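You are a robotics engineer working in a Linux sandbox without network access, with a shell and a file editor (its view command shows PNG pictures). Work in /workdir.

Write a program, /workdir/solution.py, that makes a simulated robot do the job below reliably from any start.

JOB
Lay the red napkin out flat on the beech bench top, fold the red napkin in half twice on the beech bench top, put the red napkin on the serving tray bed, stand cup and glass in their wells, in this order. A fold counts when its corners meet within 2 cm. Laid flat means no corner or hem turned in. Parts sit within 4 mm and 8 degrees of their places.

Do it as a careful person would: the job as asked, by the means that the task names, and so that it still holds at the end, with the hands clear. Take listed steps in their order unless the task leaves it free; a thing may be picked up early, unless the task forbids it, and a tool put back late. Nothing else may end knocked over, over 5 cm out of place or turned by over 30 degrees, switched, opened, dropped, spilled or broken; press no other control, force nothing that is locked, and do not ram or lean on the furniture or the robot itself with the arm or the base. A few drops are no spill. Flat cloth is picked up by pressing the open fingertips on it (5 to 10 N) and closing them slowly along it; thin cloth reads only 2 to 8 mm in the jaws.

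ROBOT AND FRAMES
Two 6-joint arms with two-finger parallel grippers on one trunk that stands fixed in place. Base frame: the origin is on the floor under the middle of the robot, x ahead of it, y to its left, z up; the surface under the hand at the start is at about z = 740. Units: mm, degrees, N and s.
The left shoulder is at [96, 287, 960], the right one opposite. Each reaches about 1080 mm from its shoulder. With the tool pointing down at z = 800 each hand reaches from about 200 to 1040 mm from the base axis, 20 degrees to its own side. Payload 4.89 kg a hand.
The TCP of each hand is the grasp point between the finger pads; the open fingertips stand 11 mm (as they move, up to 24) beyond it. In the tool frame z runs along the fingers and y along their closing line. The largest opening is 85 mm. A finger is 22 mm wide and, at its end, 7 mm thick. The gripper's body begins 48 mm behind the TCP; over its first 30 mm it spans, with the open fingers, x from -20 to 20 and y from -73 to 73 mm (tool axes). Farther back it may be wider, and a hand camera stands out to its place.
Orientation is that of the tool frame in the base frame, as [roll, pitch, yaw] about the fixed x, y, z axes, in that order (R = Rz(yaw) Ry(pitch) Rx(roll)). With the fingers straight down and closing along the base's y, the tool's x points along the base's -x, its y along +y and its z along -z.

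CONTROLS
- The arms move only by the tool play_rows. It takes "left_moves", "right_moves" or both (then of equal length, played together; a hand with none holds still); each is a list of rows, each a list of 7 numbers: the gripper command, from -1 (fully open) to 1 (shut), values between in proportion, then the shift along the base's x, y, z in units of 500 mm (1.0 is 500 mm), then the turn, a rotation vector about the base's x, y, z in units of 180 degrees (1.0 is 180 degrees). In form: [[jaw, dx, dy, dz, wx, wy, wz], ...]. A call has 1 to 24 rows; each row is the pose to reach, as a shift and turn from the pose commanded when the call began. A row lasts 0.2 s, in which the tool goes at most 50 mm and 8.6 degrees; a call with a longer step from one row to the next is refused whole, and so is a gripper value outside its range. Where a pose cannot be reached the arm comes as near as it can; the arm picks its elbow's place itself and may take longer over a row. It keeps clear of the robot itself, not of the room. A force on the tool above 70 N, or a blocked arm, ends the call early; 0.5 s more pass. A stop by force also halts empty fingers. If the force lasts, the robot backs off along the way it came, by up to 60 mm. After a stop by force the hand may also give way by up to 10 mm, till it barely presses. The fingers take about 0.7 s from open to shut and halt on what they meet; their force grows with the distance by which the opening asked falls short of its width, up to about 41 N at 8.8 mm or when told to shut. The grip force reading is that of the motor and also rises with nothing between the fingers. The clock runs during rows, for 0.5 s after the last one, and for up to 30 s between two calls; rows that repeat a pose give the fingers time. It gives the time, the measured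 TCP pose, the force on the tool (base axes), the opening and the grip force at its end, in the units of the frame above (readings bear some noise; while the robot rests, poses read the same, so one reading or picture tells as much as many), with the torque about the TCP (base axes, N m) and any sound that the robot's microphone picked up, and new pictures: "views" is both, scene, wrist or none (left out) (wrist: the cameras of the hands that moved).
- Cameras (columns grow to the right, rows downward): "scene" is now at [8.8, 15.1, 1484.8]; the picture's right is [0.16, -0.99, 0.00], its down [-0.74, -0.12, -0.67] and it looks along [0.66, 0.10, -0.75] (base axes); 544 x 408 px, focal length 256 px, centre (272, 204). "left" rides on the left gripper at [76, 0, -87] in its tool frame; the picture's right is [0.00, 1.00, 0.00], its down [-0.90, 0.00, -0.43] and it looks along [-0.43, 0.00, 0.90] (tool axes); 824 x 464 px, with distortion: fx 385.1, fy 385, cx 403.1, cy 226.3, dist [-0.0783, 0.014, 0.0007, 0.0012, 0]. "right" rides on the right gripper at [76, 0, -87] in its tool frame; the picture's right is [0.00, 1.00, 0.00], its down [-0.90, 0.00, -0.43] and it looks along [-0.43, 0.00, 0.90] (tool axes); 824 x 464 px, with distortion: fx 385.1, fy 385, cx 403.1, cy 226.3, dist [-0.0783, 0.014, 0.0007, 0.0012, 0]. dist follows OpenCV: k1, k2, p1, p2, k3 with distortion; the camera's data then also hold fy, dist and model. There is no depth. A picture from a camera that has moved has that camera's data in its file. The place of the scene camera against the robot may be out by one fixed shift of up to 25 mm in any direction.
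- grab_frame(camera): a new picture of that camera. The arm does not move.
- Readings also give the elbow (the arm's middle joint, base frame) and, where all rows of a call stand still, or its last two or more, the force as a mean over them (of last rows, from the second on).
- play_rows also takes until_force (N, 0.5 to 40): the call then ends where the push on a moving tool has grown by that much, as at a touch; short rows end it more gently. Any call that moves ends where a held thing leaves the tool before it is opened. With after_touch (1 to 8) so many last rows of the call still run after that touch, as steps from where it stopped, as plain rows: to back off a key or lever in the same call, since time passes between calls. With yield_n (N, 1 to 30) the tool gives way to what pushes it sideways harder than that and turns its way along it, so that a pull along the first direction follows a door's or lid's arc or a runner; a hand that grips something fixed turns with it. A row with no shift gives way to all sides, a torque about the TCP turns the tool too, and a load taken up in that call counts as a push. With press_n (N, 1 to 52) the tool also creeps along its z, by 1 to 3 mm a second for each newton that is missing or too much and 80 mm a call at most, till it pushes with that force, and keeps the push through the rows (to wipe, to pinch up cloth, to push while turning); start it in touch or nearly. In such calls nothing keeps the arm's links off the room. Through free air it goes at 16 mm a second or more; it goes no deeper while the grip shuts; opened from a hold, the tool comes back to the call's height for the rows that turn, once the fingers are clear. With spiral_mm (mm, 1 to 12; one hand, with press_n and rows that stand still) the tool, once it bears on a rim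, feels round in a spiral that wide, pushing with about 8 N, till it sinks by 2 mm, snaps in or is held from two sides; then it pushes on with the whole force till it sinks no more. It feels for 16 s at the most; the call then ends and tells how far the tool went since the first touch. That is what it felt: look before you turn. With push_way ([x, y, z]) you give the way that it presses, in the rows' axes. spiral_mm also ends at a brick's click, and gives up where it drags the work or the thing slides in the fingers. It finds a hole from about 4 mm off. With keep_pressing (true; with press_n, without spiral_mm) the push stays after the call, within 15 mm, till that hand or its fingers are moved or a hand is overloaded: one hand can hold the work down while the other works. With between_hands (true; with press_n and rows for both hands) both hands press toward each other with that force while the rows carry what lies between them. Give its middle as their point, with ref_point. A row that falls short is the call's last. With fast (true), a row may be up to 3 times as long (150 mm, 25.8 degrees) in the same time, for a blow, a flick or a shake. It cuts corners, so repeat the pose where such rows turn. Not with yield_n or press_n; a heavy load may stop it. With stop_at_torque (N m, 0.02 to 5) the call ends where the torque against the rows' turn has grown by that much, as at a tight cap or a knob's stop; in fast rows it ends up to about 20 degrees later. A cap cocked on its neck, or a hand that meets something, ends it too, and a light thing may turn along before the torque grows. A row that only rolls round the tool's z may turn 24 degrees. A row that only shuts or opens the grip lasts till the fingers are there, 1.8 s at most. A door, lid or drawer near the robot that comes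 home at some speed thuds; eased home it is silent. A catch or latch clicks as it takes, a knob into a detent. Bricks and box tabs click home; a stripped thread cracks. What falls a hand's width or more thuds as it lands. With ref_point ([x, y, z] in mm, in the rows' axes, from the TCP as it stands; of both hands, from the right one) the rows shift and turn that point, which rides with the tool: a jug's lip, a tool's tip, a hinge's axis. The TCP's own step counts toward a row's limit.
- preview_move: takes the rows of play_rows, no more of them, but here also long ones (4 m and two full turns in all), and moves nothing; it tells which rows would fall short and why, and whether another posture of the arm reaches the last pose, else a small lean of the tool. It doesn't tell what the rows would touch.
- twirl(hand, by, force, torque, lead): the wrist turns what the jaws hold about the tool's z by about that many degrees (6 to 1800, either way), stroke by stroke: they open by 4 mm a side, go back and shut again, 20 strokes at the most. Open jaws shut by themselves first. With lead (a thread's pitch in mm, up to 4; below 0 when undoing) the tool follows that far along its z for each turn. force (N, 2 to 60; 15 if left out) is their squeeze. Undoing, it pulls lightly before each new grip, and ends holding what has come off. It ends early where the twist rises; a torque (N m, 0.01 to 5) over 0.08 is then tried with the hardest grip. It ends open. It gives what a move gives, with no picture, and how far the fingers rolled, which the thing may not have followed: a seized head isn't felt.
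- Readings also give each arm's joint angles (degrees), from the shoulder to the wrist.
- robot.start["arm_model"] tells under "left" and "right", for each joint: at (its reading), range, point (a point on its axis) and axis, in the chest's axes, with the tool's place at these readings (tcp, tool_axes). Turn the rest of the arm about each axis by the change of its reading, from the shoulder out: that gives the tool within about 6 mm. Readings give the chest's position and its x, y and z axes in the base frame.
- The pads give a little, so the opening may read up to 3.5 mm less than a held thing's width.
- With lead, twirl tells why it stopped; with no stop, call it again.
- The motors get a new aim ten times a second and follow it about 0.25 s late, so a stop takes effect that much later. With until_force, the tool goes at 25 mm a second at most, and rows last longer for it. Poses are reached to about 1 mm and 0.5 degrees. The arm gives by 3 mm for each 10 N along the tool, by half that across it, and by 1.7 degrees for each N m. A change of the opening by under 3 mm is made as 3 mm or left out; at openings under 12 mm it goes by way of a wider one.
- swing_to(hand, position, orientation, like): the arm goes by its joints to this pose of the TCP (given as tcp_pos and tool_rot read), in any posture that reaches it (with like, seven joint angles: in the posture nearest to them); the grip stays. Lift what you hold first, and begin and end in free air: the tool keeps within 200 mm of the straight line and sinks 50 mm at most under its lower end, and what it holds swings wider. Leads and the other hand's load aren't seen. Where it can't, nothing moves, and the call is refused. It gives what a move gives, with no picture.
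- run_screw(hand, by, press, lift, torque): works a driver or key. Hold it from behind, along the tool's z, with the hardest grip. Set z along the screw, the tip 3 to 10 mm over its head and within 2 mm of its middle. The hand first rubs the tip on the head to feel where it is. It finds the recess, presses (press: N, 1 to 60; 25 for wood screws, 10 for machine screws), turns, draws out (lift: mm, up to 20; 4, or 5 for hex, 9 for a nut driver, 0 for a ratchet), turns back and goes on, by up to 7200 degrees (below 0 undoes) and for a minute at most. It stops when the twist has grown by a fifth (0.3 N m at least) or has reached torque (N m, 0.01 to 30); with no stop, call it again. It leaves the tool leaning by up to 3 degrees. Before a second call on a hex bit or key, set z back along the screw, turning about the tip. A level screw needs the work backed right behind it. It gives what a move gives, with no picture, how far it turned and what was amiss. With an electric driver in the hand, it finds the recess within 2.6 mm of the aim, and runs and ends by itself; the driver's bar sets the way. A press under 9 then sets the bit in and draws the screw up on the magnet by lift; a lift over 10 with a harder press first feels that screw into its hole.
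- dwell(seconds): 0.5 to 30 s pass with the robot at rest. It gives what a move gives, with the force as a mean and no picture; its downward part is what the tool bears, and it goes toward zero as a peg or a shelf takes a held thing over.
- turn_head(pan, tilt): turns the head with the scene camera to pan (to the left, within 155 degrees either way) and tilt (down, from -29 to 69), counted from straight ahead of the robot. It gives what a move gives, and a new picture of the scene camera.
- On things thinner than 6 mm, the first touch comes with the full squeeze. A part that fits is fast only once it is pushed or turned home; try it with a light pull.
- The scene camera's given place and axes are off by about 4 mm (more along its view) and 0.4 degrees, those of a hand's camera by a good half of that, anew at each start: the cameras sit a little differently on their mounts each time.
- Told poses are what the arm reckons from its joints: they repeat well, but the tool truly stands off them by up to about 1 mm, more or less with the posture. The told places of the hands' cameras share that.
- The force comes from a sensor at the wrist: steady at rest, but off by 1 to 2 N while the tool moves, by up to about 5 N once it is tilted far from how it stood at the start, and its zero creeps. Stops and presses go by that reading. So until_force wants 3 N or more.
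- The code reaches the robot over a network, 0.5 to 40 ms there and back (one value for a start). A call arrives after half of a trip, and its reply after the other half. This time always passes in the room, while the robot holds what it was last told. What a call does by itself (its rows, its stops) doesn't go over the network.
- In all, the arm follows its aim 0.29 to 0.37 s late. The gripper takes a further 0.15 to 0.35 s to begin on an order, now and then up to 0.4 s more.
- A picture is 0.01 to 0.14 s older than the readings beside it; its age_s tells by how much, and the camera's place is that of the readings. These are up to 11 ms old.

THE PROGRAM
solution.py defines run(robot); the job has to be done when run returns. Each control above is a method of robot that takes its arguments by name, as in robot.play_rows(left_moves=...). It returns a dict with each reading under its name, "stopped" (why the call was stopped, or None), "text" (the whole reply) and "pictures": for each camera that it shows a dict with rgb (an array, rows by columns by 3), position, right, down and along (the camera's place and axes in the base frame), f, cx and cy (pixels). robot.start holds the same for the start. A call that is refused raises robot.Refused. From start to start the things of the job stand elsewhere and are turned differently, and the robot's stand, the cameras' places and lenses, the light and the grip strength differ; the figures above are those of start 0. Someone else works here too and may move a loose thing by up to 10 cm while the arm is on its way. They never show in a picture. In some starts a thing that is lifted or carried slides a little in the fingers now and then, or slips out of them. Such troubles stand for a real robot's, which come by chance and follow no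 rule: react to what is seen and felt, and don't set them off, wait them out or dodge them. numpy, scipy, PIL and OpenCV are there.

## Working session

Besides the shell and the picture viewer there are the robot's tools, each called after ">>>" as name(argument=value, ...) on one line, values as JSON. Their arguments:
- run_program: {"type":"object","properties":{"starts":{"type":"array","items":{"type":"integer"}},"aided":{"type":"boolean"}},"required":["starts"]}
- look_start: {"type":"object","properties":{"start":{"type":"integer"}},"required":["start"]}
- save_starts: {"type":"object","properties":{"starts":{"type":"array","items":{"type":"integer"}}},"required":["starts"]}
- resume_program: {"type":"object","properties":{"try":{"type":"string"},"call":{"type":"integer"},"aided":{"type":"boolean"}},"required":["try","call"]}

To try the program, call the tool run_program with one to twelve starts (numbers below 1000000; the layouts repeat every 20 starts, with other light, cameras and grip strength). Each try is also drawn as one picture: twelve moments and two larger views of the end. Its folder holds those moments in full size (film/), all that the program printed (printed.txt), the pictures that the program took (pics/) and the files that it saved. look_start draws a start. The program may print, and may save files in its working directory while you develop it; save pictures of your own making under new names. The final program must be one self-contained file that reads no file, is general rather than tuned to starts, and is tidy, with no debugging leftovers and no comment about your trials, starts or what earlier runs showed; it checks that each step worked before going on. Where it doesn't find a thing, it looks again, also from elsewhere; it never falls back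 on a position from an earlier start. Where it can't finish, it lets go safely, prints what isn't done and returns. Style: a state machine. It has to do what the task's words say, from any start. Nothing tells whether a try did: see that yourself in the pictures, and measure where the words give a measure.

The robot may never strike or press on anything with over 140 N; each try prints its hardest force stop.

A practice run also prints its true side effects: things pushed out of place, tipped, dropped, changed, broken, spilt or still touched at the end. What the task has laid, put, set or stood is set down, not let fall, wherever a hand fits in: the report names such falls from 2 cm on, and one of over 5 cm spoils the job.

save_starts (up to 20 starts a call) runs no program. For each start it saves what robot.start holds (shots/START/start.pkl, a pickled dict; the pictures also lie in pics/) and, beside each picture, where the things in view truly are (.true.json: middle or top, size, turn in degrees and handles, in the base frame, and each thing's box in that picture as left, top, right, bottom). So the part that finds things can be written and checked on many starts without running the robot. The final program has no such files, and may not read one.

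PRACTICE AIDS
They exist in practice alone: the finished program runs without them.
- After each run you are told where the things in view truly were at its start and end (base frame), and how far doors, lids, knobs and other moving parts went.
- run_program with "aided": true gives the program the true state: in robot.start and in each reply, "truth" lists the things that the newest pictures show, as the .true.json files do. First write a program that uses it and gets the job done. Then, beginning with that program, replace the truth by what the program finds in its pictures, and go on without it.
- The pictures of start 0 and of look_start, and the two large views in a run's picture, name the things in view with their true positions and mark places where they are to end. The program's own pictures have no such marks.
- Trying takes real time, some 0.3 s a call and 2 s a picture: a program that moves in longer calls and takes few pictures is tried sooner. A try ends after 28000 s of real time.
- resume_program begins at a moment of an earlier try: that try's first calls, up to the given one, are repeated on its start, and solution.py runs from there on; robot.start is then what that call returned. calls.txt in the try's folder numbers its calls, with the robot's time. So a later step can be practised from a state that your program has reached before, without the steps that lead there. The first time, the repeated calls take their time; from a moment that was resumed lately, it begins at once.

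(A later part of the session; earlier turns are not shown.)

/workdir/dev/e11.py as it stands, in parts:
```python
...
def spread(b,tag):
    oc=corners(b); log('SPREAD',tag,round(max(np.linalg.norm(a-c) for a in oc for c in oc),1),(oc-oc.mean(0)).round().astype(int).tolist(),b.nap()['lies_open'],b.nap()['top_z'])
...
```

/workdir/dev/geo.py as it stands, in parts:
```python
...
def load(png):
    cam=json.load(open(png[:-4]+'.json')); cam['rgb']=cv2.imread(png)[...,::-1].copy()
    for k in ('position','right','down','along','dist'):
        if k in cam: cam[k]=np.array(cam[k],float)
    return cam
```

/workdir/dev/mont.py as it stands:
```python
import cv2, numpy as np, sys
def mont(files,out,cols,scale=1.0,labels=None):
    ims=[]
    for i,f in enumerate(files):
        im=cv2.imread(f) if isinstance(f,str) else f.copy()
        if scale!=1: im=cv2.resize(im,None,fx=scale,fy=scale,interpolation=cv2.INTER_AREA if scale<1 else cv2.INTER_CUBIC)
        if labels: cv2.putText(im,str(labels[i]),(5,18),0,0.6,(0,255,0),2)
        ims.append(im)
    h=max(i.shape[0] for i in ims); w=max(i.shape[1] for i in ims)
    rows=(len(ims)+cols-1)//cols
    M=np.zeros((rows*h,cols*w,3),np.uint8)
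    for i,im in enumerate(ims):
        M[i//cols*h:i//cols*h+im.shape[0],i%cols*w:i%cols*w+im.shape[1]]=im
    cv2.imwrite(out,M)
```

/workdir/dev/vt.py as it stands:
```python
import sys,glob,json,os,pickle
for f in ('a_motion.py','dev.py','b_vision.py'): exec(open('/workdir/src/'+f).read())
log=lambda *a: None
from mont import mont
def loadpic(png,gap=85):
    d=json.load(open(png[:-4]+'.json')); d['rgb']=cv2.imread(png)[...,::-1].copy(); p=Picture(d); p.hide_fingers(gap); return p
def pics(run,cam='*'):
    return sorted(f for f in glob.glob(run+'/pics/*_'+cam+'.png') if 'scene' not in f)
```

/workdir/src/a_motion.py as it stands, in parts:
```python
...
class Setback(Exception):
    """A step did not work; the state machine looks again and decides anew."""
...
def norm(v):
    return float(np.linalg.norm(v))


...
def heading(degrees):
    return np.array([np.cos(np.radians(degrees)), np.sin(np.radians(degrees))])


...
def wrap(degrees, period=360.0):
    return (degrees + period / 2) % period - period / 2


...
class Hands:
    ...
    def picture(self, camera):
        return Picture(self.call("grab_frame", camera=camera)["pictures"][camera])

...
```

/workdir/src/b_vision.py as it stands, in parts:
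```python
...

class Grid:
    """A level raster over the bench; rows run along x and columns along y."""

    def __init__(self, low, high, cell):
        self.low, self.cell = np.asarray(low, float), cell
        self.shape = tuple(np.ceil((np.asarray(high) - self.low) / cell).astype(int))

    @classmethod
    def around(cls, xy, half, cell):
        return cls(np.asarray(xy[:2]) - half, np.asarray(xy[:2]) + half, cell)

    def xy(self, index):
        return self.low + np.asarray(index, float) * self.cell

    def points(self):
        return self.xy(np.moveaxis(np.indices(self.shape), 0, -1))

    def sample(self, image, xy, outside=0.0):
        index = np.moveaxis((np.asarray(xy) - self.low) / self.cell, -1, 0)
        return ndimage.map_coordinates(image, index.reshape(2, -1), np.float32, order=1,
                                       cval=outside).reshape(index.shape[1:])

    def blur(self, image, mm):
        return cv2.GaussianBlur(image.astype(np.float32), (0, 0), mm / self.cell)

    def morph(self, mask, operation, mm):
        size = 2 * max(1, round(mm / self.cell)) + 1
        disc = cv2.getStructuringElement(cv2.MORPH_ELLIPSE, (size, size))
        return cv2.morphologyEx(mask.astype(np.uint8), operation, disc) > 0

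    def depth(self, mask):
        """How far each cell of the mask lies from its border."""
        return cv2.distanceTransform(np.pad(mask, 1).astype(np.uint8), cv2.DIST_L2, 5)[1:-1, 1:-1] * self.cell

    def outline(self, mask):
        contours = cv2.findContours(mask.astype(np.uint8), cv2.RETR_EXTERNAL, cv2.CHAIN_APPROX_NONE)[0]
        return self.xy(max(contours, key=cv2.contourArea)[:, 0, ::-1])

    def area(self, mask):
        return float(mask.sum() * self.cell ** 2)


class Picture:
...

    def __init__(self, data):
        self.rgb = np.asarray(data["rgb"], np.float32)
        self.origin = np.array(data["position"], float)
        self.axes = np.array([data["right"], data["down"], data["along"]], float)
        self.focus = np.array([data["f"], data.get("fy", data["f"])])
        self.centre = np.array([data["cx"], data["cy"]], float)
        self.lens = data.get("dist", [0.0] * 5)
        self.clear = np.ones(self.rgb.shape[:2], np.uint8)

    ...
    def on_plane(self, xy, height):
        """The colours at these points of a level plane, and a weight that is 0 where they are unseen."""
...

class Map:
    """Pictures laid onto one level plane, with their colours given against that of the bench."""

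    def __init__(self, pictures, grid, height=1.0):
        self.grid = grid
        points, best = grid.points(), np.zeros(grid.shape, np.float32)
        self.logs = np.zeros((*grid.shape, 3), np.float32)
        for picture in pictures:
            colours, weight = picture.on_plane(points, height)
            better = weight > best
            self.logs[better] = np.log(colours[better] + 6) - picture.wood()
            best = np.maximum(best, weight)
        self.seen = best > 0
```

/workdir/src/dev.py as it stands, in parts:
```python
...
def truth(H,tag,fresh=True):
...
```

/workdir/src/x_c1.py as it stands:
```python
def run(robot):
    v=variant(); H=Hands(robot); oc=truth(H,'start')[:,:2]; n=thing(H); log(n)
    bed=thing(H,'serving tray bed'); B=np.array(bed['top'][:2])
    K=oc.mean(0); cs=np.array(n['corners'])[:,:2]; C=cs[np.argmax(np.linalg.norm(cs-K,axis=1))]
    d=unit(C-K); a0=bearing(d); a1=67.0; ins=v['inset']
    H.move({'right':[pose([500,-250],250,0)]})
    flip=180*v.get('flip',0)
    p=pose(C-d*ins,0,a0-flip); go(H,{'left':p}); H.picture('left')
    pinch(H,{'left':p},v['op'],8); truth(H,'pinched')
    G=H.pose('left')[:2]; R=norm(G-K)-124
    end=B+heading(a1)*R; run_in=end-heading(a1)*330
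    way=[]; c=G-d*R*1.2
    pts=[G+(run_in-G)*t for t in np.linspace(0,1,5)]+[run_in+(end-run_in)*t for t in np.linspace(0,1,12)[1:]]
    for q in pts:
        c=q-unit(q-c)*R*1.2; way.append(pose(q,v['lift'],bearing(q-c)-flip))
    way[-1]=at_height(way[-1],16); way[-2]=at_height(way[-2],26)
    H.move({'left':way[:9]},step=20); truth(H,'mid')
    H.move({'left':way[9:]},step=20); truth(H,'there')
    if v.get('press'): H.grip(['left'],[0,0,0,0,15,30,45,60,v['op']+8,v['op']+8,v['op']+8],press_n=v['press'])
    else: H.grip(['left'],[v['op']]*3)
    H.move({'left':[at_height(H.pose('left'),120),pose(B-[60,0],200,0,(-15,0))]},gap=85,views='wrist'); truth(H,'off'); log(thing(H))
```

View /workdir/dev/m.png

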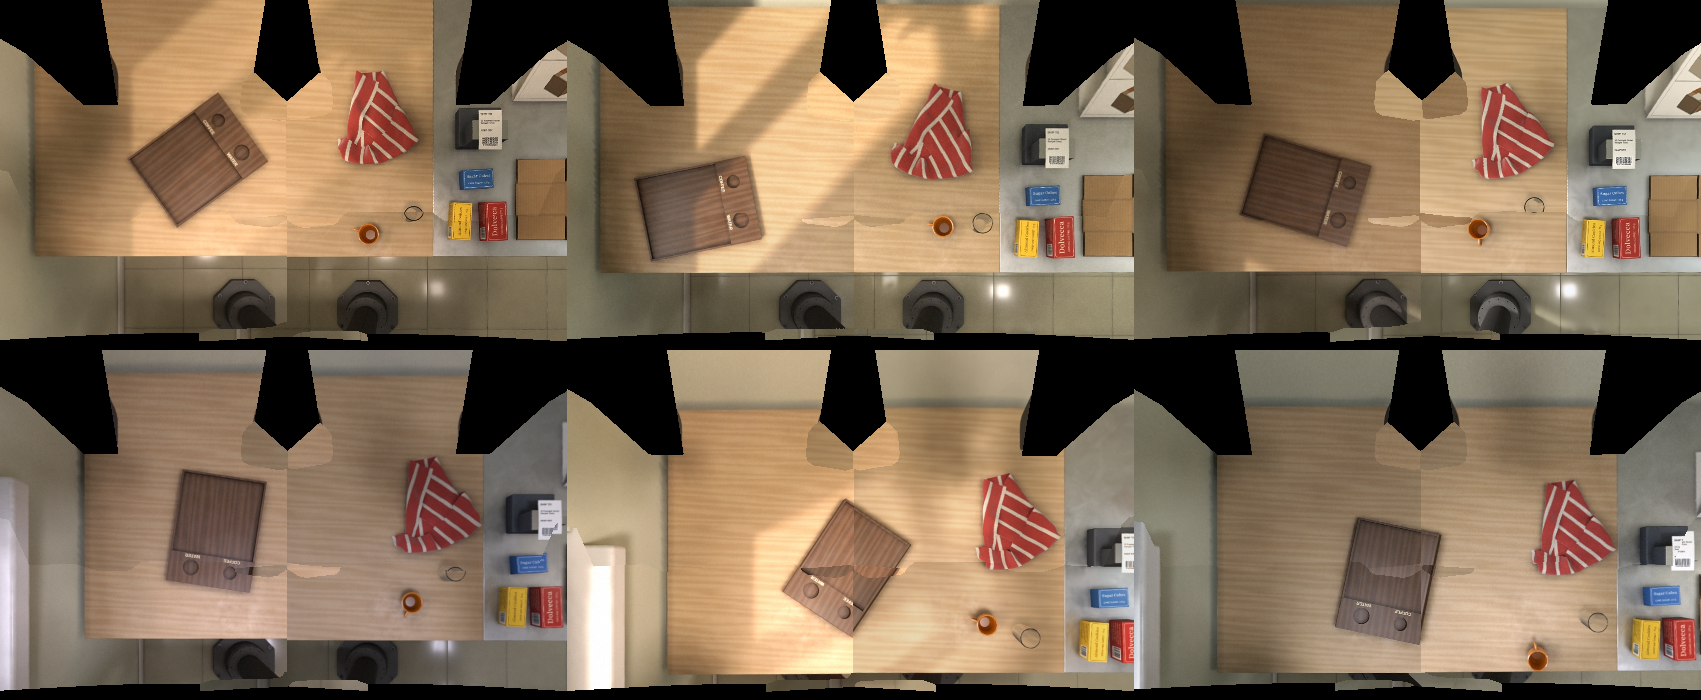

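View /workdir/dev/m1.png

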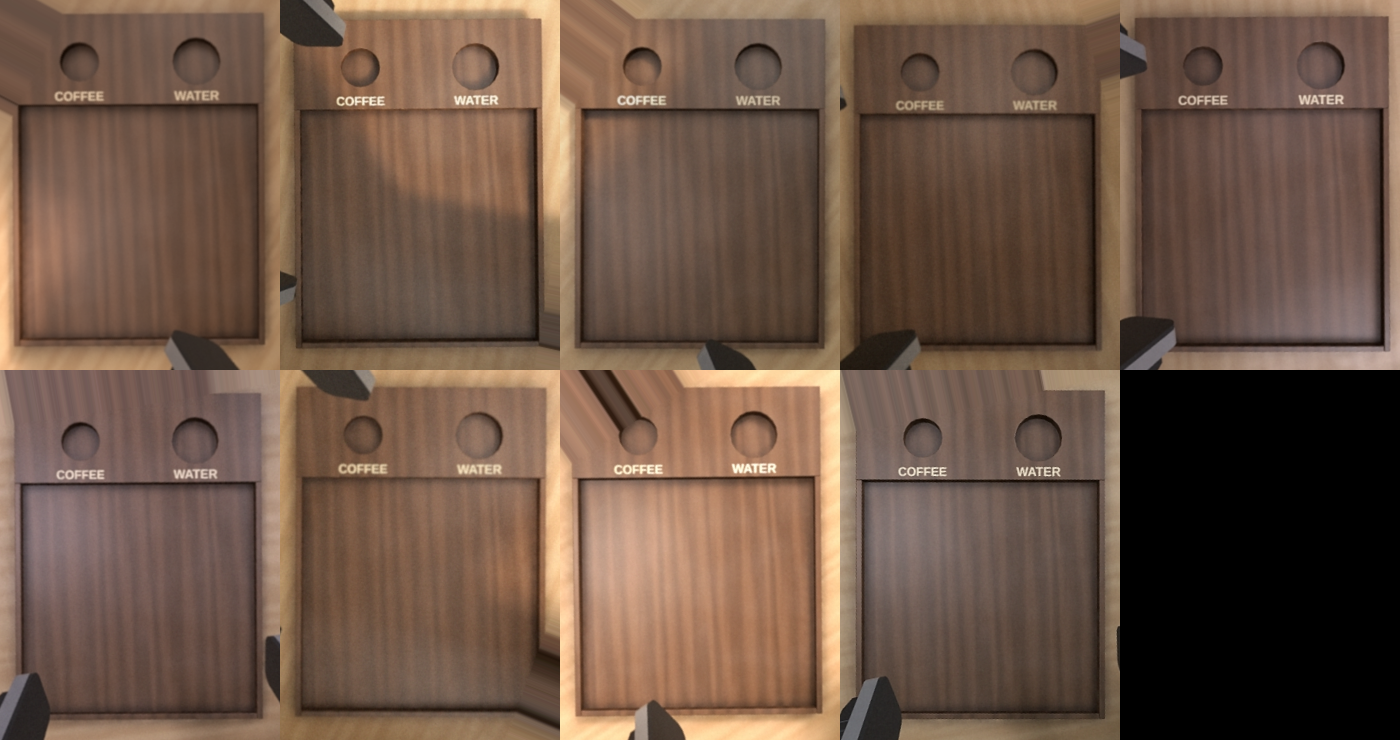

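```bash
cd /workdir/dev; python3 - <<'E'
from vt import *
ims=[];im2=[]
for r in sorted(glob.glob('/workdir/runs/021_*')):
    th=json.load(open(r+'/truth.json')); R=pics(r,'right')
    for name,h,L in (('small water glass',76,ims),('orange demitasse cup',55,im2)):
        c=np.array(th[name]['centre'][:2]); P=[loadpic(f) for f in R]; p=min(P,key=lambda p:norm(p.origin-np.r_[c,900]))
        g=Grid.around(c,55,0.5); L.append(p.on_plane(g.points(),h)[0][::-1,::-1,::-1].astype(np.uint8))
mont(ims+im2[:6],'m1.png',6,1)
E
```

```text
(no output)
```

View /workdir/dev/m1.png

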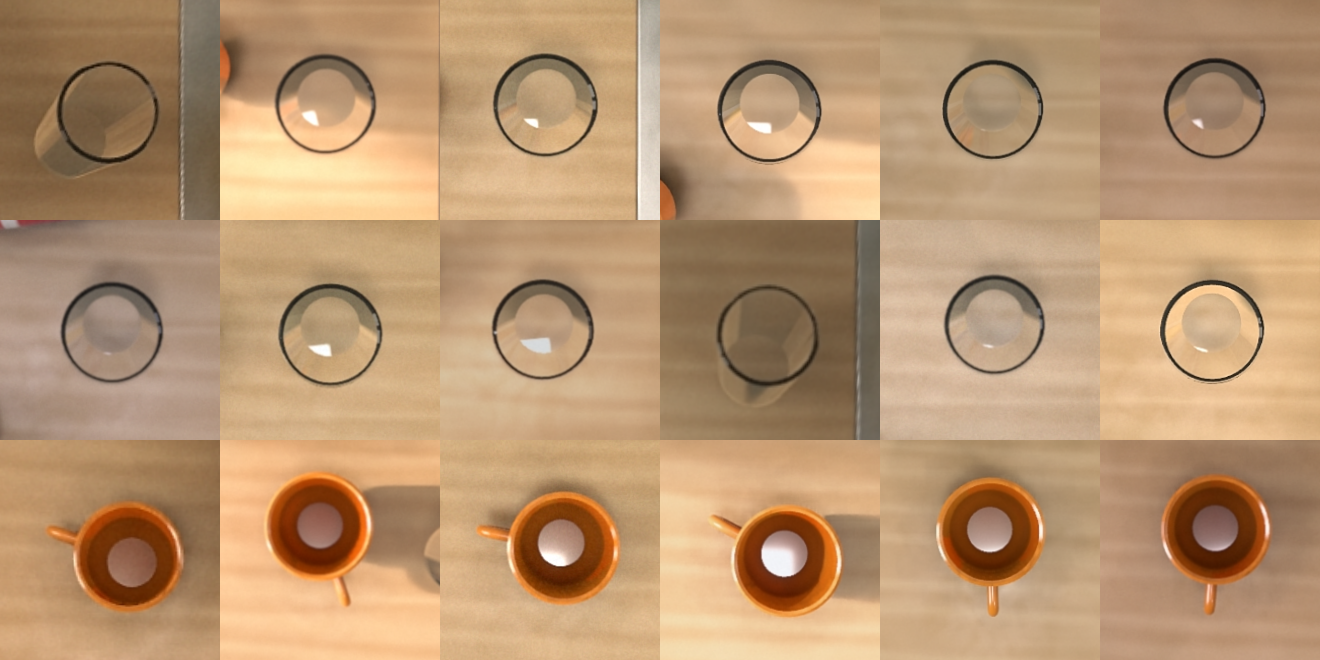

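```bash
cd /workdir; python3 - <<'E'
s=open('src/b_vision.py').read()
s=s[:s.index('class Map:')]
s=s.replace('''    def __init__(self, data):
        self.rgb = np.asarray(data["rgb"], np.float32)
        self.origin = np.array(data["position"], float)
        self.axes = np.array([data["right"], data["down"], data["along"]], float)
''','''    def __init__(self, data, mounting=np.zeros(4)):
        self.rgb = np.asarray(data["rgb"], np.float32)
        self.axes = np.array([data["right"], data["down"], data["along"]], float)
        self.origin = data["position"] + mounting[:2] @ self.axes[:2]
        self.axes = cv2.Rodrigues(np.array([mounting[3], -mounting[2], 0.0]))[0] @ self.axes
''')
s+='''class Map:
    """Pictures laid onto one level plane, as logarithms of their colours."""

    def __init__(self, pictures, grid, height):
        views = [picture.on_plane(grid.points(), height) for picture in pictures]
        self.views = [(np.log(colours + 6), weight ** 3) for colours, weight in views if weight.any()]
        self.total = sum((weight for _, weight in self.views), np.zeros(grid.shape))
        self.grid, self.seen = grid, self.total > 0

    def blend(self, feature):
        """A feature, worked out for each picture alone and averaged in favour of the nearest."""
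        parts = (feature(logs, weight > 0) * weight for logs, weight in self.views)
        return sum(parts, np.zeros(self.grid.shape)) / np.where(self.seen, self.total, 1.0)

    def mix(self, amounts):
        return self.blend(lambda logs, seen: logs @ amounts)

    def contrast(self, mm):
        """Brightness against that of the surroundings."""
        return self.blend(lambda logs, seen: logs @ GREY - self.grid.spread(logs @ GREY, seen, mm))

    def dark_lines(self):
        size = 2 * round(4 / self.grid.cell) + 1
        return self.blend(lambda logs, seen: ndimage.black_tophat(logs @ GREY, size))


# ------------------------------------------------------------------ bench, tray, cup and glass

class Bench:
    """The bench top, a rectangle whose edges show as steps in its tan colour."""

    def __init__(self, pictures):
        grid = Grid((160, -760), (1320, 1100), 4.0)
        view = Map(pictures, grid, 0.0)
        tan, points = view.mix(TAN), grid.points()

        def edge(axis, low, high, band, sign):
            along, across = points[:, 0, 0], points[0, :, 1]
            along, across, image = (across, along, tan.T) if axis else (along, across, tan)
            profile = np.median(image[:, (across > band[0]) & (across < band[1])], axis=1)
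            step = sign * ndimage.gaussian_filter1d(profile, 1.0, order=1)
            return along[np.argmax(step * ((along > low) & (along < high)))]

        near = edge(0, 230, 650, (-200, 550), 1)
        band = (near + 20, near + 400)
        self.low = np.array([near, edge(1, -700, -50, band, 1)])
        self.high = np.array([edge(0, near + 450, 1320, (-250, 600), -1), edge(1, 350, 1030, band, -1)])

    def depth(self, xy):
        return np.minimum(xy - self.low, self.high - xy).min(-1)

    def grid(self, cell):
        return Grid(self.low, self.high, cell)


class Tray:
    """The serving tray; its first axis points from the bed to the wells."""
    HALF, HEIGHT, BED = np.array([165.0, 125.0]), 14.0, (-42.0, 0.0)
    LABELS = ((84.0, 58.0), (84.0, -58.0))

    def __init__(self, centre, yaw):
        self.centre, self.yaw = np.array(centre, float), yaw
        self.axes = np.array([heading(yaw), heading(yaw + 90)])

    def at(self, local):
        return self.centre + np.asarray(local) @ self.axes

    def distance(self, xy):
        beyond = np.abs((xy - self.centre) @ self.axes.T) - self.HALF
        return np.linalg.norm(np.maximum(beyond, 0), axis=-1) + np.minimum(beyond.max(-1), 0)

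    def border(self, beyond):
        corners = (self.HALF + beyond) * [(1, 1), (-1, 1), (-1, -1), (1, -1), (1, 1)]
        return self.at(np.vstack([np.linspace(a, b, 40)[2:-2] for a, b in zip(corners, corners[1:])]))

    @classmethod
    def find(cls, pictures, bench):
        """Fits the dark rectangle and tells its ends apart by the bright lettering."""
        coarse = bench.grid(5.0)
        contrast = np.clip(Map(pictures, coarse, cls.HEIGHT).contrast(25), -0.2, 0.2).astype(np.float32)
        stencil, best = Grid.around((0, 0), 222.5, 5.0).points() + 2.5, (0.0, None)
        for yaw in range(0, 180, 3):
            distance = cls((0, 0), yaw).distance(stencil)
            kernel = (np.sign(distance) * (np.abs(distance) < 12)).astype(np.float32)
            score = cv2.filter2D(contrast, -1, kernel, borderType=cv2.BORDER_CONSTANT) / np.abs(kernel).sum()
            if score.max() > best[0]:
                best = (score.max(), [*coarse.peak(score), yaw])
        if best[0] < 0.07:
            return None
        grid = Grid.around(best[1], 240, 1.5)
        view = Map(pictures, grid, cls.HEIGHT)
        contrast = grid.blur(view.contrast(25), 2)

        def misfit(guess):
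            tray = cls(guess[:2], guess[2])
            step = grid.sample(contrast, tray.border(4)) - grid.sample(contrast, tray.border(-4))
            return -np.tanh(step / 0.5).mean()

        start = np.array(best[1])
        x, y, yaw = optimize.minimize(misfit, start, method="Nelder-Mead", options={
            "initial_simplex": start + np.vstack([np.zeros(3), np.diag([4, 4, 2])]), "xatol": 0.1}).x
        lettering = grid.blur(np.maximum(view.contrast(4), 0), 6)
        return max((cls((x, y), yaw + turn) for turn in (0, 180)),
                   key=lambda tray: grid.sample(lettering, tray.at(cls.LABELS)).sum())


def trace_circle(grid, image, radius, near, within, gain=None):
    """The centre of the circle along which the image, or the given function of its outward slope,
    is greatest; None if too little of it is round."""
    rays = heading(np.arange(0, 360, 5.0)).T
    radii = radius + np.arange(-4, 4.1, 0.25)

    def response(centres, radii):
        points = centres[..., None, None, :] + rays[:, None] * radii[:, None]
        if gain is None:
            return grid.sample(image, points)
        outward = rays[:, None] * 0.75
        return gain(grid.sample(image, points + outward) - grid.sample(image, points - outward))

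    centres = Grid.around(near, within, 1.0).points().reshape(-1, 2)
    scores = np.sqrt(np.maximum(response(centres, np.array([radius])), 0)).mean((1, 2))
    centre = centres[np.argmax(scores)]
    found = radii[np.argmax(response(centre, radii), axis=1)]
    terms = np.c_[rays, np.ones(len(rays))]
    fit = optimize.least_squares(lambda q: terms @ q - found, [0, 0, radius], loss="cauchy", f_scale=0.4)
    log('  circle', radius, fit.x.round(2), 'round', np.mean(np.abs(fit.fun) < 0.9).round(2))  #dev
    if np.mean(np.abs(fit.fun) < 0.9) > 0.55 and abs(fit.x[2] - radius) < 2:
        return centre + fit.x[:2]
    return None


class Vessel:
    """The cup or the glass: its rim, its well in the tray and where it was seen last."""

    def __init__(self, name, radius, height, well, well_radius):
        self.name, self.radius, self.height = name, radius, height
        self.well, self.well_radius = well, well_radius
        self.xy, self.handle, self.served = None, None, False

    def trace_well(self, picture, near):
        grid = Grid.around(near, 50, 0.5)
        grey = grid.blur(Map([picture], grid, Tray.HEIGHT).mix(GREY), 0.5)
        return trace_circle(grid, grey, self.well_radius, near, 10, lambda slope: slope)


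class Cup(Vessel):
    def __init__(self):
        super().__init__("cup", 27.5, 55.0, (119.0, 58.0), 19.2)

    def search(self, pictures, grid, allowed):
        orange = grid.blur(Map(pictures, grid, self.height).mix(ORANGE), 14)
        orange = (orange - np.median(orange)) * allowed
        return grid.peak(orange) if orange.max() > 0.3 else None

    def trace(self, picture, near, floor=0.0):
        grid = Grid.around(near, 80, 0.5)
        orange = grid.blur(Map([picture], grid, floor + self.height).mix(ORANGE), 0.5)
        orange = np.clip(orange - np.median(orange), 0, 0.6)
        centre = trace_circle(grid, orange, self.radius, near, 20, lambda slope: -slope)
        if centre is not None:
            angles = np.arange(0, 360, 3.0)
            spokes = centre + heading(angles).T[:, None] * np.arange(32, 44)[:, None]
            self.handle = angles[np.argmax(grid.sample(orange, spokes).mean(1))]
        return centre


class Glass(Vessel):
    def __init__(self):
        super().__init__("glass", 24.7, 76.0, (119.0, -58.0), 23.5)

    def search(self, pictures, grid, allowed):
        """A dark ring that is dark in each of its eighths."""
        lines = grid.blur(np.minimum(Map(pictures, grid, self.height).dark_lines(), 0.5), 1.5)
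        stencil = Grid.around((0, 0), 20.5 * grid.cell, grid.cell).points() + grid.cell / 2
        ring = np.abs(np.linalg.norm(stencil, axis=-1) - self.radius) < 1.5
        eighth = np.floor(np.arctan2(stencil[..., 1], stencil[..., 0]) * 4 / np.pi) % 8
        arcs = [np.float32(ring & (eighth == k)) for k in range(8)]
        score = np.sort([cv2.filter2D(lines, -1, arc / arc.sum()) for arc in arcs], axis=0)[1] * allowed
        log('  glass score', score.max().round(3), (score * (np.linalg.norm(grid.points() - grid.peak(score), axis=-1) > 60)).max().round(3))  #dev
        return grid.peak(score) if score.max() > 0.07 else None

    def trace(self, picture, near, floor=0.0):
        grid = Grid.around(near, 60, 0.5)
        lines = grid.blur(Map([picture], grid, floor + self.height).dark_lines(), 0.7)
        return trace_circle(grid, lines, self.radius, near, 20)


# ------------------------------------------------------------------ the napkin

class Cloth:
    """The napkin's outline: what is red, with the white stripes that adjoin it."""

    def __init__(self, pictures, bench, grid, height=2.0):
        self.grid = grid
        view = Map(pictures, grid, height)
        self.on_bench = bench.depth(grid.points()) > 3
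        self.seen = view.seen & self.on_bench
        self.red = view.mix(RED) > 0.45
        mask = grid.morph(view.blend(self.likeness) > 0.5, cv2.MORPH_CLOSE, 2) & self.seen
        mask = grid.morph(ndimage.binary_fill_holes(mask), cv2.MORPH_OPEN, 1)
        labels, count = ndimage.label(mask)
        reds = ndimage.sum(self.red, labels, range(1, count + 1))
        if not count or reds.max() * grid.cell ** 2 < 1500:
            raise Setback("the napkin is not in view")
        self.mask = labels == 1 + np.argmax(reds)
        self.area, self.outline = grid.area(self.mask), grid.outline(self.mask)
        self.centre = grid.points()[self.mask].mean(0)

    def likeness(self, logs, seen):
        """0 on the ground and 1 on the cloth."""
        grid, seen = self.grid, seen & self.on_bench
        red = grid.morph((logs @ RED > 0.45) & seen, cv2.MORPH_OPEN, 3)
        if not red.any():
            return np.zeros(grid.shape)
        away = grid.depth(~red, border=False)
        ground = seen & (away > 18)
        base = grid.spread(logs @ RED, ground, 25)
        reddish = (logs @ RED - base) / np.maximum(grid.spread(logs @ RED, red, 15) - base, 0.5)
        pale = (grid.spread(logs @ WARM, ground, 25) - logs @ WARM) / 0.36
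        bright = (logs[..., 2] - grid.spread(logs[..., 2], red, 15)) / 0.8
        on_dark = grid.spread(logs[..., 1], ground, 25) < grid.spread(logs[..., 1], red, 15) + 0.35
        white = np.where(on_dark, bright - 0.15, np.minimum(pale, bright))
        return (np.clip(1.25 * reddish - 0.125, 0, 1) + np.clip(1.25 * white - 0.125, 0, 1)) * (away < 20)

    def farthest(self, direction):
        return self.outline[np.argmax(self.outline @ direction)]
'''
s=s.replace('''    def morph(self''','''    def spread(self, image, mask, mm):
        """The local mean of the image over the mask, carried on to where the mask is not."""
        shrink = max(1.0, mm / self.cell / 3)
        small = [cv2.resize(np.float32(part), None, fx=1 / shrink, fy=1 / shrink, interpolation=cv2.INTER_AREA)
                 for part in (image * mask, mask)]
        total, share = [ndimage.gaussian_filter(part, mm / self.cell / shrink) + 1e-3 * part.mean()
                        for part in small]
        return cv2.resize(total / (share + 1e-12), self.shape[::-1])

    def peak(self, image):
        return self.xy(np.unravel_index(np.argmax(image), self.shape))

    def morph(self''')
s=s.replace('''    def depth(self, mask):
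        """How far each cell of the mask lies from its border."""
        return cv2.distanceTransform(np.pad(mask, 1).astype(np.uint8), cv2.DIST_L2, 5)[1:-1, 1:-1] * self.cell
''','''    def depth(self, mask, border=True):
        """How far each cell of the mask lies from what is not in it."""
        padded = np.pad(mask, 1, constant_values=not border).astype(np.uint8)
        return cv2.distanceTransform(padded, cv2.DIST_L2, 5)[1:-1, 1:-1] * self.cell
''')
s=s.replace('''class Grid:''','''# Mixtures of the logarithms of red, green and blue; all but the first ignore the light's strength.
GREY, TAN, WARM, ORANGE, RED = np.float32([[0.3, 0.4, 0.3], [1, -1, 0], [1, 0, -1], [0, 1, -1], [1, -2, 1]])


class Grid:''')
open('src/b_vision.py','w').write(s)
E
cd dev; cat > t3.py <<'E'
from vt import *
import vt,time
vt.log=lambda *a: L.append(' '.join(str(x) for x in a))
ims=[]
for run in sorted(glob.glob('/workdir/runs/021_*')):
    L=[]; t0=time.time()
    th=json.load(open(run+'/truth.json')); fs=pics(run); P=[loadpic(f) for f in fs]; S=P[2:6]
    b=Bench(S); bt=np.array(th['beech bench top']['top'][:2])
    t=Tray.find(S,b); tt=th['serving tray']
    g=b.grid(1.5); c=Cloth(S,b,b.grid(3.0)); pts=g.points()
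    allowed=(b.depth(pts)>15)&(c.grid.sample(np.float32(c.mask),pts)<0.5)
    cup,gl=Cup(),Glass(); cup.xy=cup.search(S,g,allowed)
    gl.xy=gl.search(S,g,allowed&(np.linalg.norm(pts-cup.xy,axis=-1)>45)&(t.distance(pts)>10))
    near=lambda xy,Q: min(Q,key=lambda p:norm(p.origin-np.r_[xy,900]))
    cc=cup.trace(near(cup.xy,P),cup.xy); gg=gl.trace(near(gl.xy,P),gl.xy)
    w=[v.trace_well(near(t.at(v.well),P),t.at(v.well)) for v in (cup,gl)]
    ct=th['orange demitasse cup']; cT=ct['centre'][:2]+10*heading(ct['yaw']); T=Tray(tt['centre'][:2],tt['yaw']+90)
    r=lambda a,b: None if a is None else np.round(a-b,1)
    print(run[-4:],'bench',b.low-bt+[395,595],b.high-bt-[395,595],'tray',r(t.centre,T.centre),round(wrap(t.yaw-T.yaw),1),'cup',r(cup.xy,cT),r(cc,cT),round(wrap(cup.handle-ct['yaw']-180)),'glass',r(gl.xy,th['small water glass']['centre'][:2]),r(gg,th['small water glass']['centre'][:2]),'wells',r(w[0],T.at(cup.well)),r(w[1],T.at(gl.well)),round(time.time()-t0,1))
    print('    ',*L)
    G=Grid.around(c.centre,200,1.0); c=Cloth(S,b,G); im=near(c.centre,S).on_plane(G.points(),2)[0].astype(np.uint8).copy()
    for q in ((c.outline-G.low)/G.cell).astype(int): im[q[0],q[1]]=(0,0,255)
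    ims.append(im[::-1,::-1,::-1].copy())
mont(ims,'m.png',4)
E
python3 t3.py
```

```text
1000 bench [-249.   -5.] [  1. 121.] tray [ 1.4 -4.5] 0.8 cup [2.4 8.9] [-0.3 -0.4] -1 glass [-1.5  0.5] [-1.4  0.7] wells [-2.5  0.2] [-1.9  0.5] 2.1
       glass score 0.267 0.097   circle 27.5 [-0.7   0.66 27.23] round 0.67   circle 24.7 [ 0.14  0.16 24.3 ] round 1.0   circle 19.2 [ 0.25  0.2  18.95] round 0.99   circle 23.5 [-0.12 -0.3  23.06] round 0.92
1001 bench [-45.  -1.] [1. 9.] tray [-2.2  7.5] 0.5 cup [-7.9 -1.4] [2.1 0.8] -2 glass [3.5 5.5] [2.5 1.9] wells [-2.4  0.8] [-2.   1.8] 1.3
       glass score 0.192 0.031   circle 27.5 [-0.   -0.77 26.69] round 0.72   circle 24.7 [-2.000e-02  4.400e-01  2.388e+01] round 1.0   circle 19.2 [ 0.45  0.23 19.74] round 1.0   circle 23.5 [ 0.27  0.4  23.58] round 1.0
1002 bench [-3. -1.] [3. 5.] tray [-0.2 -5.8] 0.6 cup [ 9.4 10.8] [2.5 2.7] -4 glass [0. 1.] [1.9 2.1] wells [0.4 1.1] [1.4 0.3] 1.3
       glass score 0.225 0.041   circle 27.5 [ 0.08  0.88 28.01] round 0.78   circle 24.7 [-0.14  0.09 24.72] round 1.0   circle 19.2 [-0.47  0.04 19.28] round 1.0   circle 23.5 [ 0.26  0.43 23.28] round 1.0
1003 bench [-145.   -3.] [5. 3.] tray [-6.  2.] -0.9 cup [-17.8   4.3] [-1.2 -1.2] -2 glass [-2.5  0.5] [-1.1 -0. ] wells [ 0.6 -0.6] [ 0.4 -0.8] 1.6
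       glass score 0.227 0.064   circle 27.5 [-0.42  0.52 27.54] round 0.85   circle 24.7 [ 0.44  0.49 24.54] round 1.0   circle 19.2 [ 0.59 -0.52 19.51] round 0.99   circle 23.5 [ 0.29 -0.16 23.44] round 1.0
1004 bench [-3. -5.] [-1.  9.] tray [1.7 1.1] -0.0 cup [-3.5  7.7] [-1.3 -1.1] 1 glass [-0.5 -1.5] [-0.2 -1.7] wells [2.3 3.8] [4.2 3.1] 1.4
       glass score 0.283 0.051   circle 27.5 [ 0.24  0.29 27.08] round 0.72   circle 24.7 [ 0.3  -0.23 23.83] round 1.0   circle 19.2 [-0.34 -0.32 19.14] round 1.0   circle 23.5 [-0.48 -0.08 23.03] round 1.0
1005 bench [-9. -7.] [ 5. 11.] tray [-3.6  0.5] 0.0 cup [-5.   5.9] [-0.  -2.7] 2 glass [ 0.5 -0.5] [ 0.3 -2.6] wells [0.  2.3] [-2.6  2.2] 1.4
       glass score 0.217 0.036   circle 27.5 [-0.06  0.46 27.35] round 0.74   circle 24.7 [-0.21 -0.12 24.14] round 1.0   circle 19.2 [-0.47 -0.18 19.86] round 1.0   circle 23.5 [-0.08 -0.25 24.03] round 1.0
1006 bench [-5. -7.] [-3. -1.] tray [-0.5  3.2] 0.4 cup [-11.6  -9.3] [-1.6 -0.6] 1 glass [-3.5 -1.5] [-1.7 -1.2] wells [ 4.2 -1.2] [ 3.  -3.2] 1.4
       glass score 0.208 0.037   circle 27.5 [1.000e-02 6.800e-01 2.734e+01] round 0.86   circle 24.7 [-0.18  0.25 24.18] round 1.0   circle 19.2 [ 0.41  0.56 19.37] round 1.0   circle 23.5 [ 0.06  0.36 23.04] round 1.0
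1007 bench [-99.  -5.] [-1.  1.] tray [ 1.8 -5.8] -0.6 cup [-9.   7.6] [-2.5 -0. ] 3 glass [-3.5  0.5] [-2.8 -0.6] wells [-2.  -0.7] [-2.1 -0.4] 1.4
       glass score 0.275 0.065   circle 27.5 [ 0.41 -0.58 27.81] round 0.82   circle 24.7 [-0.32 -0.07 24.49] round 1.0   circle 19.2 [ 0.18  0.11 19.4 ] round 1.0   circle 23.5 [ 0.52  0.37 23.49] round 1.0
1008 bench [-49.   3.] [-3.  5.] tray [ 17.1 -55.1] 90.2 cup [-9.2 -0. ] [0.  3.8] -2 glass [0.  6.5] [-0.4  3.3] wells None None 1.3
       glass score 0.202 0.064   circle 27.5 [ 0.24 -0.14 27.28] round 0.75   circle 24.7 [-0.36 -0.23 24.07] round 1.0   circle 19.2 [ 0.34  0.56 19.84] round 0.32   circle 23.5 [-1.28 -0.26 24.32] round 0.43
1010 bench [-5. -3.] [-3.  3.] tray [-0.1  6.3] -0.2 cup [ 4.3 -5.6] [-1.1 -1. ] 3 glass [-2.  2.] [-3.1  0.7] wells [ 1.  -2.9] [ 0.1 -2.7] 1.0
       glass score 0.189 0.053   circle 27.5 [-0.41  0.56 26.39] round 0.56   circle 24.7 [-0.06 -0.3  24.13] round 1.0   circle 19.2 [-0.35 -0.36 18.95] round 1.0   circle 23.5 [-0.16  0.2  22.91] round 0.9
1011 bench [-5. -3.] [5. 3.] tray [-0.6  6.9] 0.2 cup [-3.1 -1.9] [ 2.2 -2.3] 0 glass [3.5 0.5] [ 2.2 -2.6] wells [2.5 0.9] [2.3 0.2] 1.1
       glass score 0.204 0.045   circle 27.5 [ 0.3   0.63 26.89] round 0.76   circle 24.7 [-0.29 -0.08 23.73] round 1.0   circle 19.2 [-0.03  0.36 19.72] round 1.0   circle 23.5 [ 0.15 -0.36 23.37] round 1.0
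1012 bench [-145.   -5.] [9. 5.] tray [3.3 7.2] 0.3 cup [-8.1 -7.6] [-0.2 -0.8] 3 glass [-0.5 -1. ] [-0.9 -1.4] wells [3.7 2.8] [4.6 0.8] 1.2
       glass score 0.247 0.101   circle 27.5 [-0.16 -0.17 27.76] round 0.71   circle 24.7 [-0.37 -0.41 24.55] round 1.0   circle 19.2 [-0.21 -0.17 19.19] round 1.0   circle 23.5 [ 0.07  0.25 22.96] round 1.0
```

View /workdir/dev/m.png

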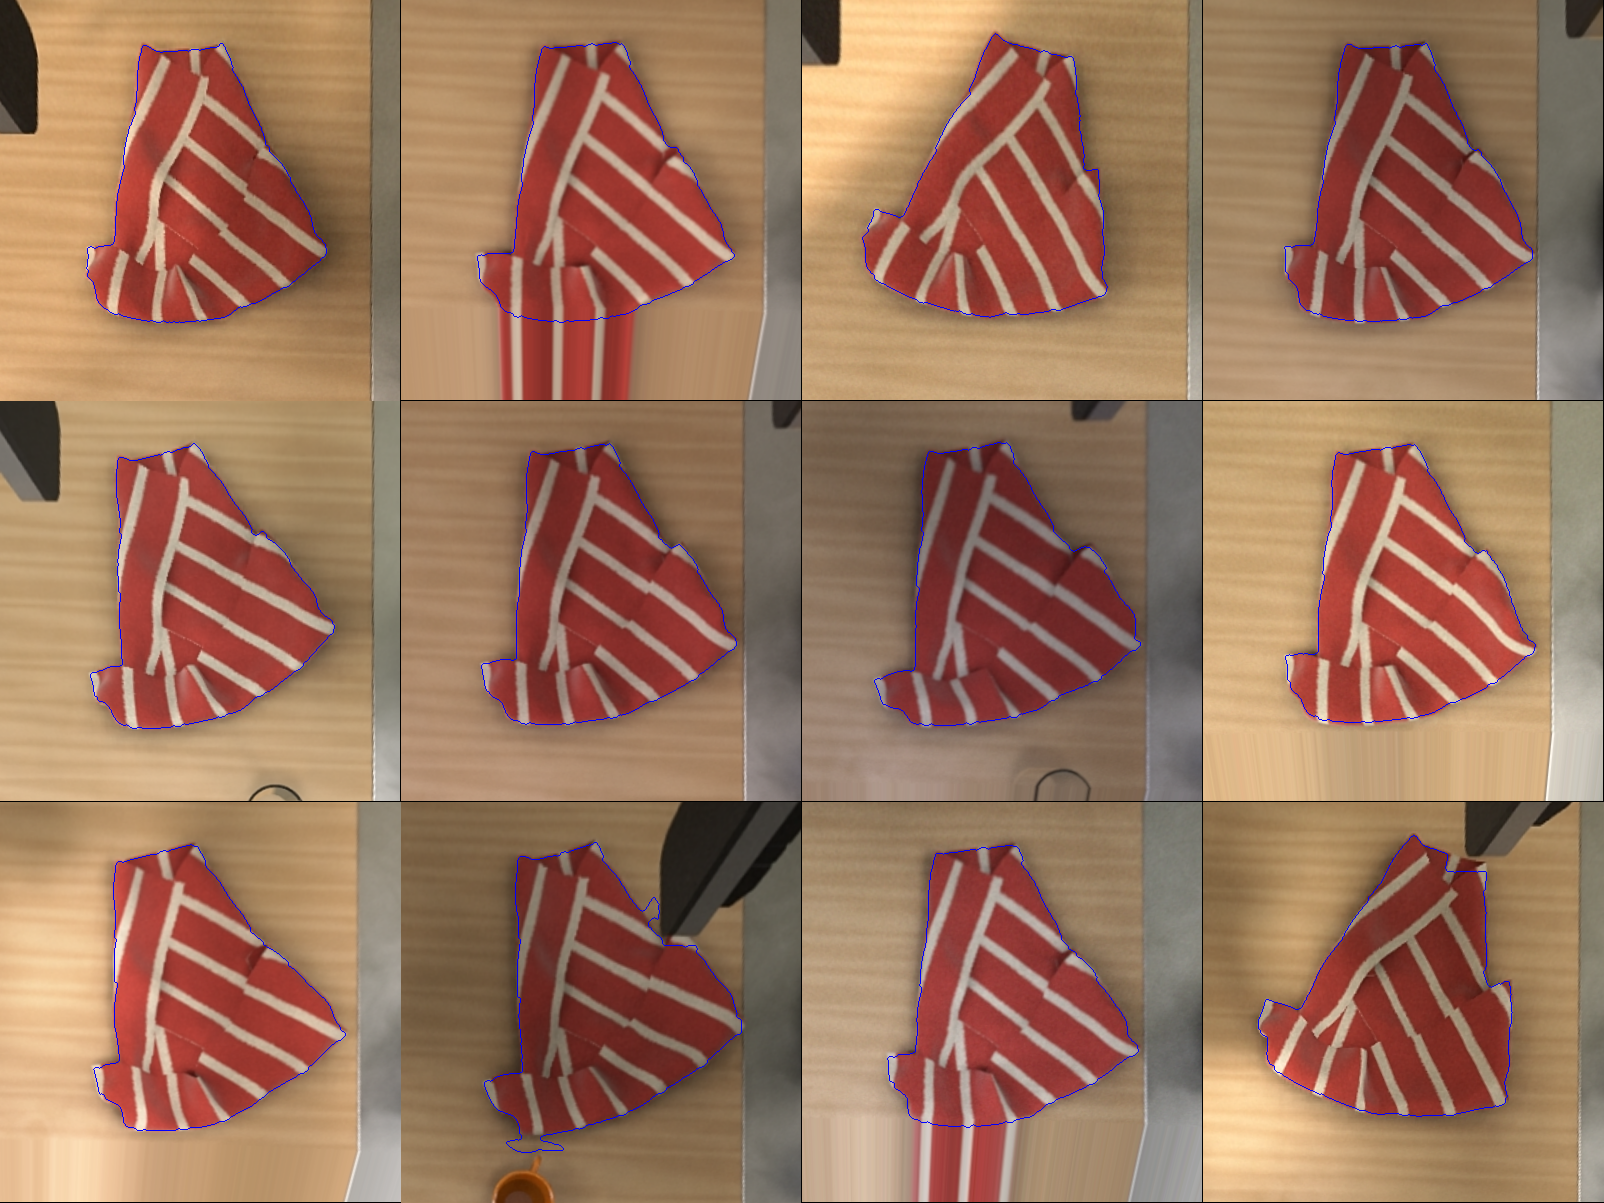

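```bash
cd /workdir; python3 - <<'E'
s=open('src/b_vision.py').read()
a=s.index('class Bench:'); b=s.index('    def depth(self, xy):')
s=s[:a]+'''class Bench:
    """The bench top: the rectangle ahead of the robot over which the tan colour lasts."""

    def __init__(self, pictures):
        grid = Grid((160, -760), (1320, 1100), 4.0)
        tan = Map(pictures, grid, 0.0).mix(TAN)
        xs, ys = grid.points()[:, 0, 0], grid.points()[0, :, 1]

        def ends(places, profile, inside):
            middle = np.searchsorted(places, inside)
            drops = [(profile[middle:], 1), (profile[middle::-1], -1)]
            high, low = [inside + way * grid.cell * np.argmax(
                np.r_[part[6:] < ndimage.median_filter(part, 9)[:-6] - 0.09, True]) + way * 22
                for part, way in drops]
            return low, high

        near, far = ends(xs, np.median(tan[:, (ys > -280) & (ys < 680)], axis=1), 660)
        right, left = ends(ys, np.median(tan[(xs > near + 20) & (xs < near + 560)], axis=0), 100)
        self.low, self.high = np.array([near, right]), np.array([far, left])
        if np.any(self.high - self.low < (500, 900)):
            raise Setback("the bench top was not made out")

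'''+s[b:]
a=s.index('    @classmethod\n    def find(cls'); b=s.index('def trace_circle')
s=s[:a]+'''    @classmethod
    def find(cls, pictures, bench):
        """Fits a rectangle that is darker inside along all its border, with lettering at one end."""
        grid = bench.grid(4.0)
        view = Map(pictures, grid, cls.HEIGHT)
        slopes = np.float32([view.blend(lambda logs, seen: np.gradient(logs @ GREY, axis=k)) for k in (0, 1)])
        slopes /= np.hypot(np.hypot(*slopes), 0.1)
        lettering = grid.blur(np.clip(view.contrast(5), 0, 0.4), 8)
        stencil, guesses = Grid.around((0, 0), 222, 4.0).points() + 2, []
        for yaw in range(0, 180, 2):
            distance = cls((0, 0), yaw).distance(stencil)
            border = np.exp(-(distance / 5) ** 2)
            score = sum(cv2.filter2D(slope, -1, np.float32(normal * border / border.sum() / grid.cell),
                                     borderType=cv2.BORDER_CONSTANT)
                        for slope, normal in zip(slopes, np.gradient(distance)))
            for tray in (cls(grid.peak(score), yaw), cls(grid.peak(score), yaw + 180)):
                guesses.append((score.max() + 2 * grid.sample(lettering, tray.at(cls.LABELS)).min(), tray))
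        score, tray = max(guesses, key=lambda guess: guess[0])
        log('  tray score', round(score, 2), max(g[0] for g in guesses if abs(wrap(g[1].yaw - tray.yaw)) > 20).round(2))  #dev
        if score < 0.3:
            raise Setback("the tray was not found")
        return tray


'''+s[b:]
a=s.index('    def border(self'); b=s.index('    @classmethod\n    def find(cls')
s=s[:a]+s[b:]
s=s.replace('''        orange = grid.blur(Map(pictures, grid, self.height).mix(ORANGE), 14)''','''        orange = grid.blur(Map(pictures, grid, 0.7 * self.height).mix(ORANGE), 14)''')
s=s.replace('''        orange = grid.blur(Map([picture], grid, floor + self.height).mix(ORANGE), 0.5)
        orange = np.clip(orange - np.median(orange), 0, 0.6)
''','''        view = Map([picture], grid, floor + self.height)
        tints = [grid.blur(view.mix(amounts), 0.5) for amounts in (TAN, ORANGE)]
        orange = np.minimum(np.hypot(*[tint - np.median(tint[view.seen]) for tint in tints]), 0.35)
''')
s=s.replace("near, 10, lambda slope: slope)","near, 18, lambda slope: slope)").replace("grid = Grid.around(near, 50, 0.5)","grid = Grid.around(near, 55, 0.5)")
s=s.replace('''        ground = seen & (away > 18)
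''','''        ground = seen & (away > 18)
        ground &= ~grid.morph(logs @ ORANGE > np.median(logs[ground] @ ORANGE) + 0.25, cv2.MORPH_DILATE, 5)
''')
open('src/b_vision.py','w').write(s)
E
cd dev; python3 t3.py | cut -c1-260
```

```text
Traceback (most recent call last):
  File "/workdir/dev/t3.py", line 15, in <module>
    cc=cup.trace(near(cup.xy,P),cup.xy); gg=gl.trace(near(gl.xy,P),gl.xy)
                                                     ~~~~^^^^^^^^^
  File "/workdir/dev/t3.py", line 14, in <lambda>
    near=lambda xy,Q: min(Q,key=lambda p:norm(p.origin-np.r_[xy,900]))
                      ~~~^^^^^^^^^^^^^^^^^^^^^^^^^^^^^^^^^^^^^^^^^^^^^
  File "/workdir/dev/t3.py", line 14, in <lambda>
    near=lambda xy,Q: min(Q,key=lambda p:norm(p.origin-np.r_[xy,900]))
                                              ~~~~~~~~^~~~~~~~~~~~~~
ValueError: operands could not be broadcast together with shapes (3,) (2,) 
```

```bash
cd /workdir/dev; python3 - <<'E'
from vt import *
for run in sorted(glob.glob('/workdir/runs/021_*'))[:12:2]:
    th=json.load(open(run+'/truth.json')); fs=pics(run); P=[loadpic(f) for f in fs]; S=P[2:6]
    bt=np.array(th['beech bench top']['top'][:2]); lo=bt-[395,595]; hi=bt+[395,595]
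    grid = Grid((160, -760), (1320, 1100), 4.0); m=Map(S,grid,0); xs, ys = grid.points()[:, 0, 0], grid.points()[0, :, 1]
    try: b=Bench(S); print(run[-4:],b.low-lo,b.high-hi)
    except Setback as e: print(e)
    for nm,am in (('tan',TAN),('warm',WARM)):
        t=m.mix(am); px=np.median(t[:, (ys > -280) & (ys < 680)], axis=1); py=np.median(t[(xs>lo[0]+20)&(xs<lo[0]+560)],axis=0)
        o=np.array([-100,-40,-10,10,40,100,200])
        print(nm,(np.interp(lo[0]+o,xs,px)*100).astype(int),(np.interp(hi[0]-o,xs,px)*100).astype(int),(np.interp(lo[1]+o,ys,py)*100).astype(int),(np.interp(hi[1]-o,ys,py)*100).astype(int))
E
```

```text
1000 [-11. 177.] [ 7. -1.]
tan [12 13 13 22 22 23 24] [10 10 11 24 24 24 23] [ 5  8  8 25 24 24 50] [11 10  8 24 25 25 24]
warm [37 37 37 51 52 53 56] [34 33 34 62 63 62 60] [11 24 23 61 61 59 73] [35 34 31 63 64 63 58]
1002 [-17.  -3.] [5. 3.]
tan [ 7  8  8 17 17 19 19] [ 8  6  7 21 21 21 20] [ 2  4  4 20 20 20 21] [ 7  6  4 21 22 22 18]
warm [30 29 30 42 42 46 48] [29 26 27 57 57 55 53] [10 18 16 54 54 51 50] [30 28 26 59 59 55 34]
1004 [-9. -3.] [1. 7.]
tan [ 7  8 10 18 18 20 19] [ 7  5  3 20 18 18 18] [ 0  1  1 18 17 17 17] [ 9  7 12 24 24 23 22]
warm [30 29 32 44 44 46 47] [30 27 18 54 53 51 50] [ 4 11 10 47 47 45 41] [32 31 41 62 63 60 55]
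1006 [-11. 183.] [-5.  1.]
tan [ 7  7  8 16 16 16 18] [ 4  4  2 18 19 18 18] [ 2  2  3 19 19 18 33] [ 6  6  3 21 21 20 18]
warm [20 18 19 29 28 29 31] [14 11  6 38 40 40 39] [ 3  3  4 39 39 35 42] [16 16  9 43 43 40 36]
1008 [-47.   1.] [-1.  3.]
tan [ 0 10 18 18 18 18 21] [ 9  9  6 23 22 22 23] [ 2  3  3 21 21 21 20] [11 11  9 24 24 24 23]
warm [ 0 34 45 44 43 42 44] [30 31 23 56 57 57 58] [ 3  8  9 52 52 53 45] [31 31 28 59 59 59 55]
1011 [-7. -5.] [3. 5.]
tan [ 0  0  4 14 13 14 14] [ 2  2  0 16 16 17 16] [ 0  0  1 17 16 16 18] [ 2  2  0 16 16 17 15]
warm [ 0 12 19 33 30 30 30] [15 14  9 41 41 42 41] [ 5  6  6 40 39 37 35] [16 16  8 41 42 41 38]
```

```bash
cd /workdir/dev; python3 - <<'E'
from vt import *
mont(pics('/workdir/runs/021_start1008')[2:6],'m.png',2,0.8)
E
```

```text
(no output)
```

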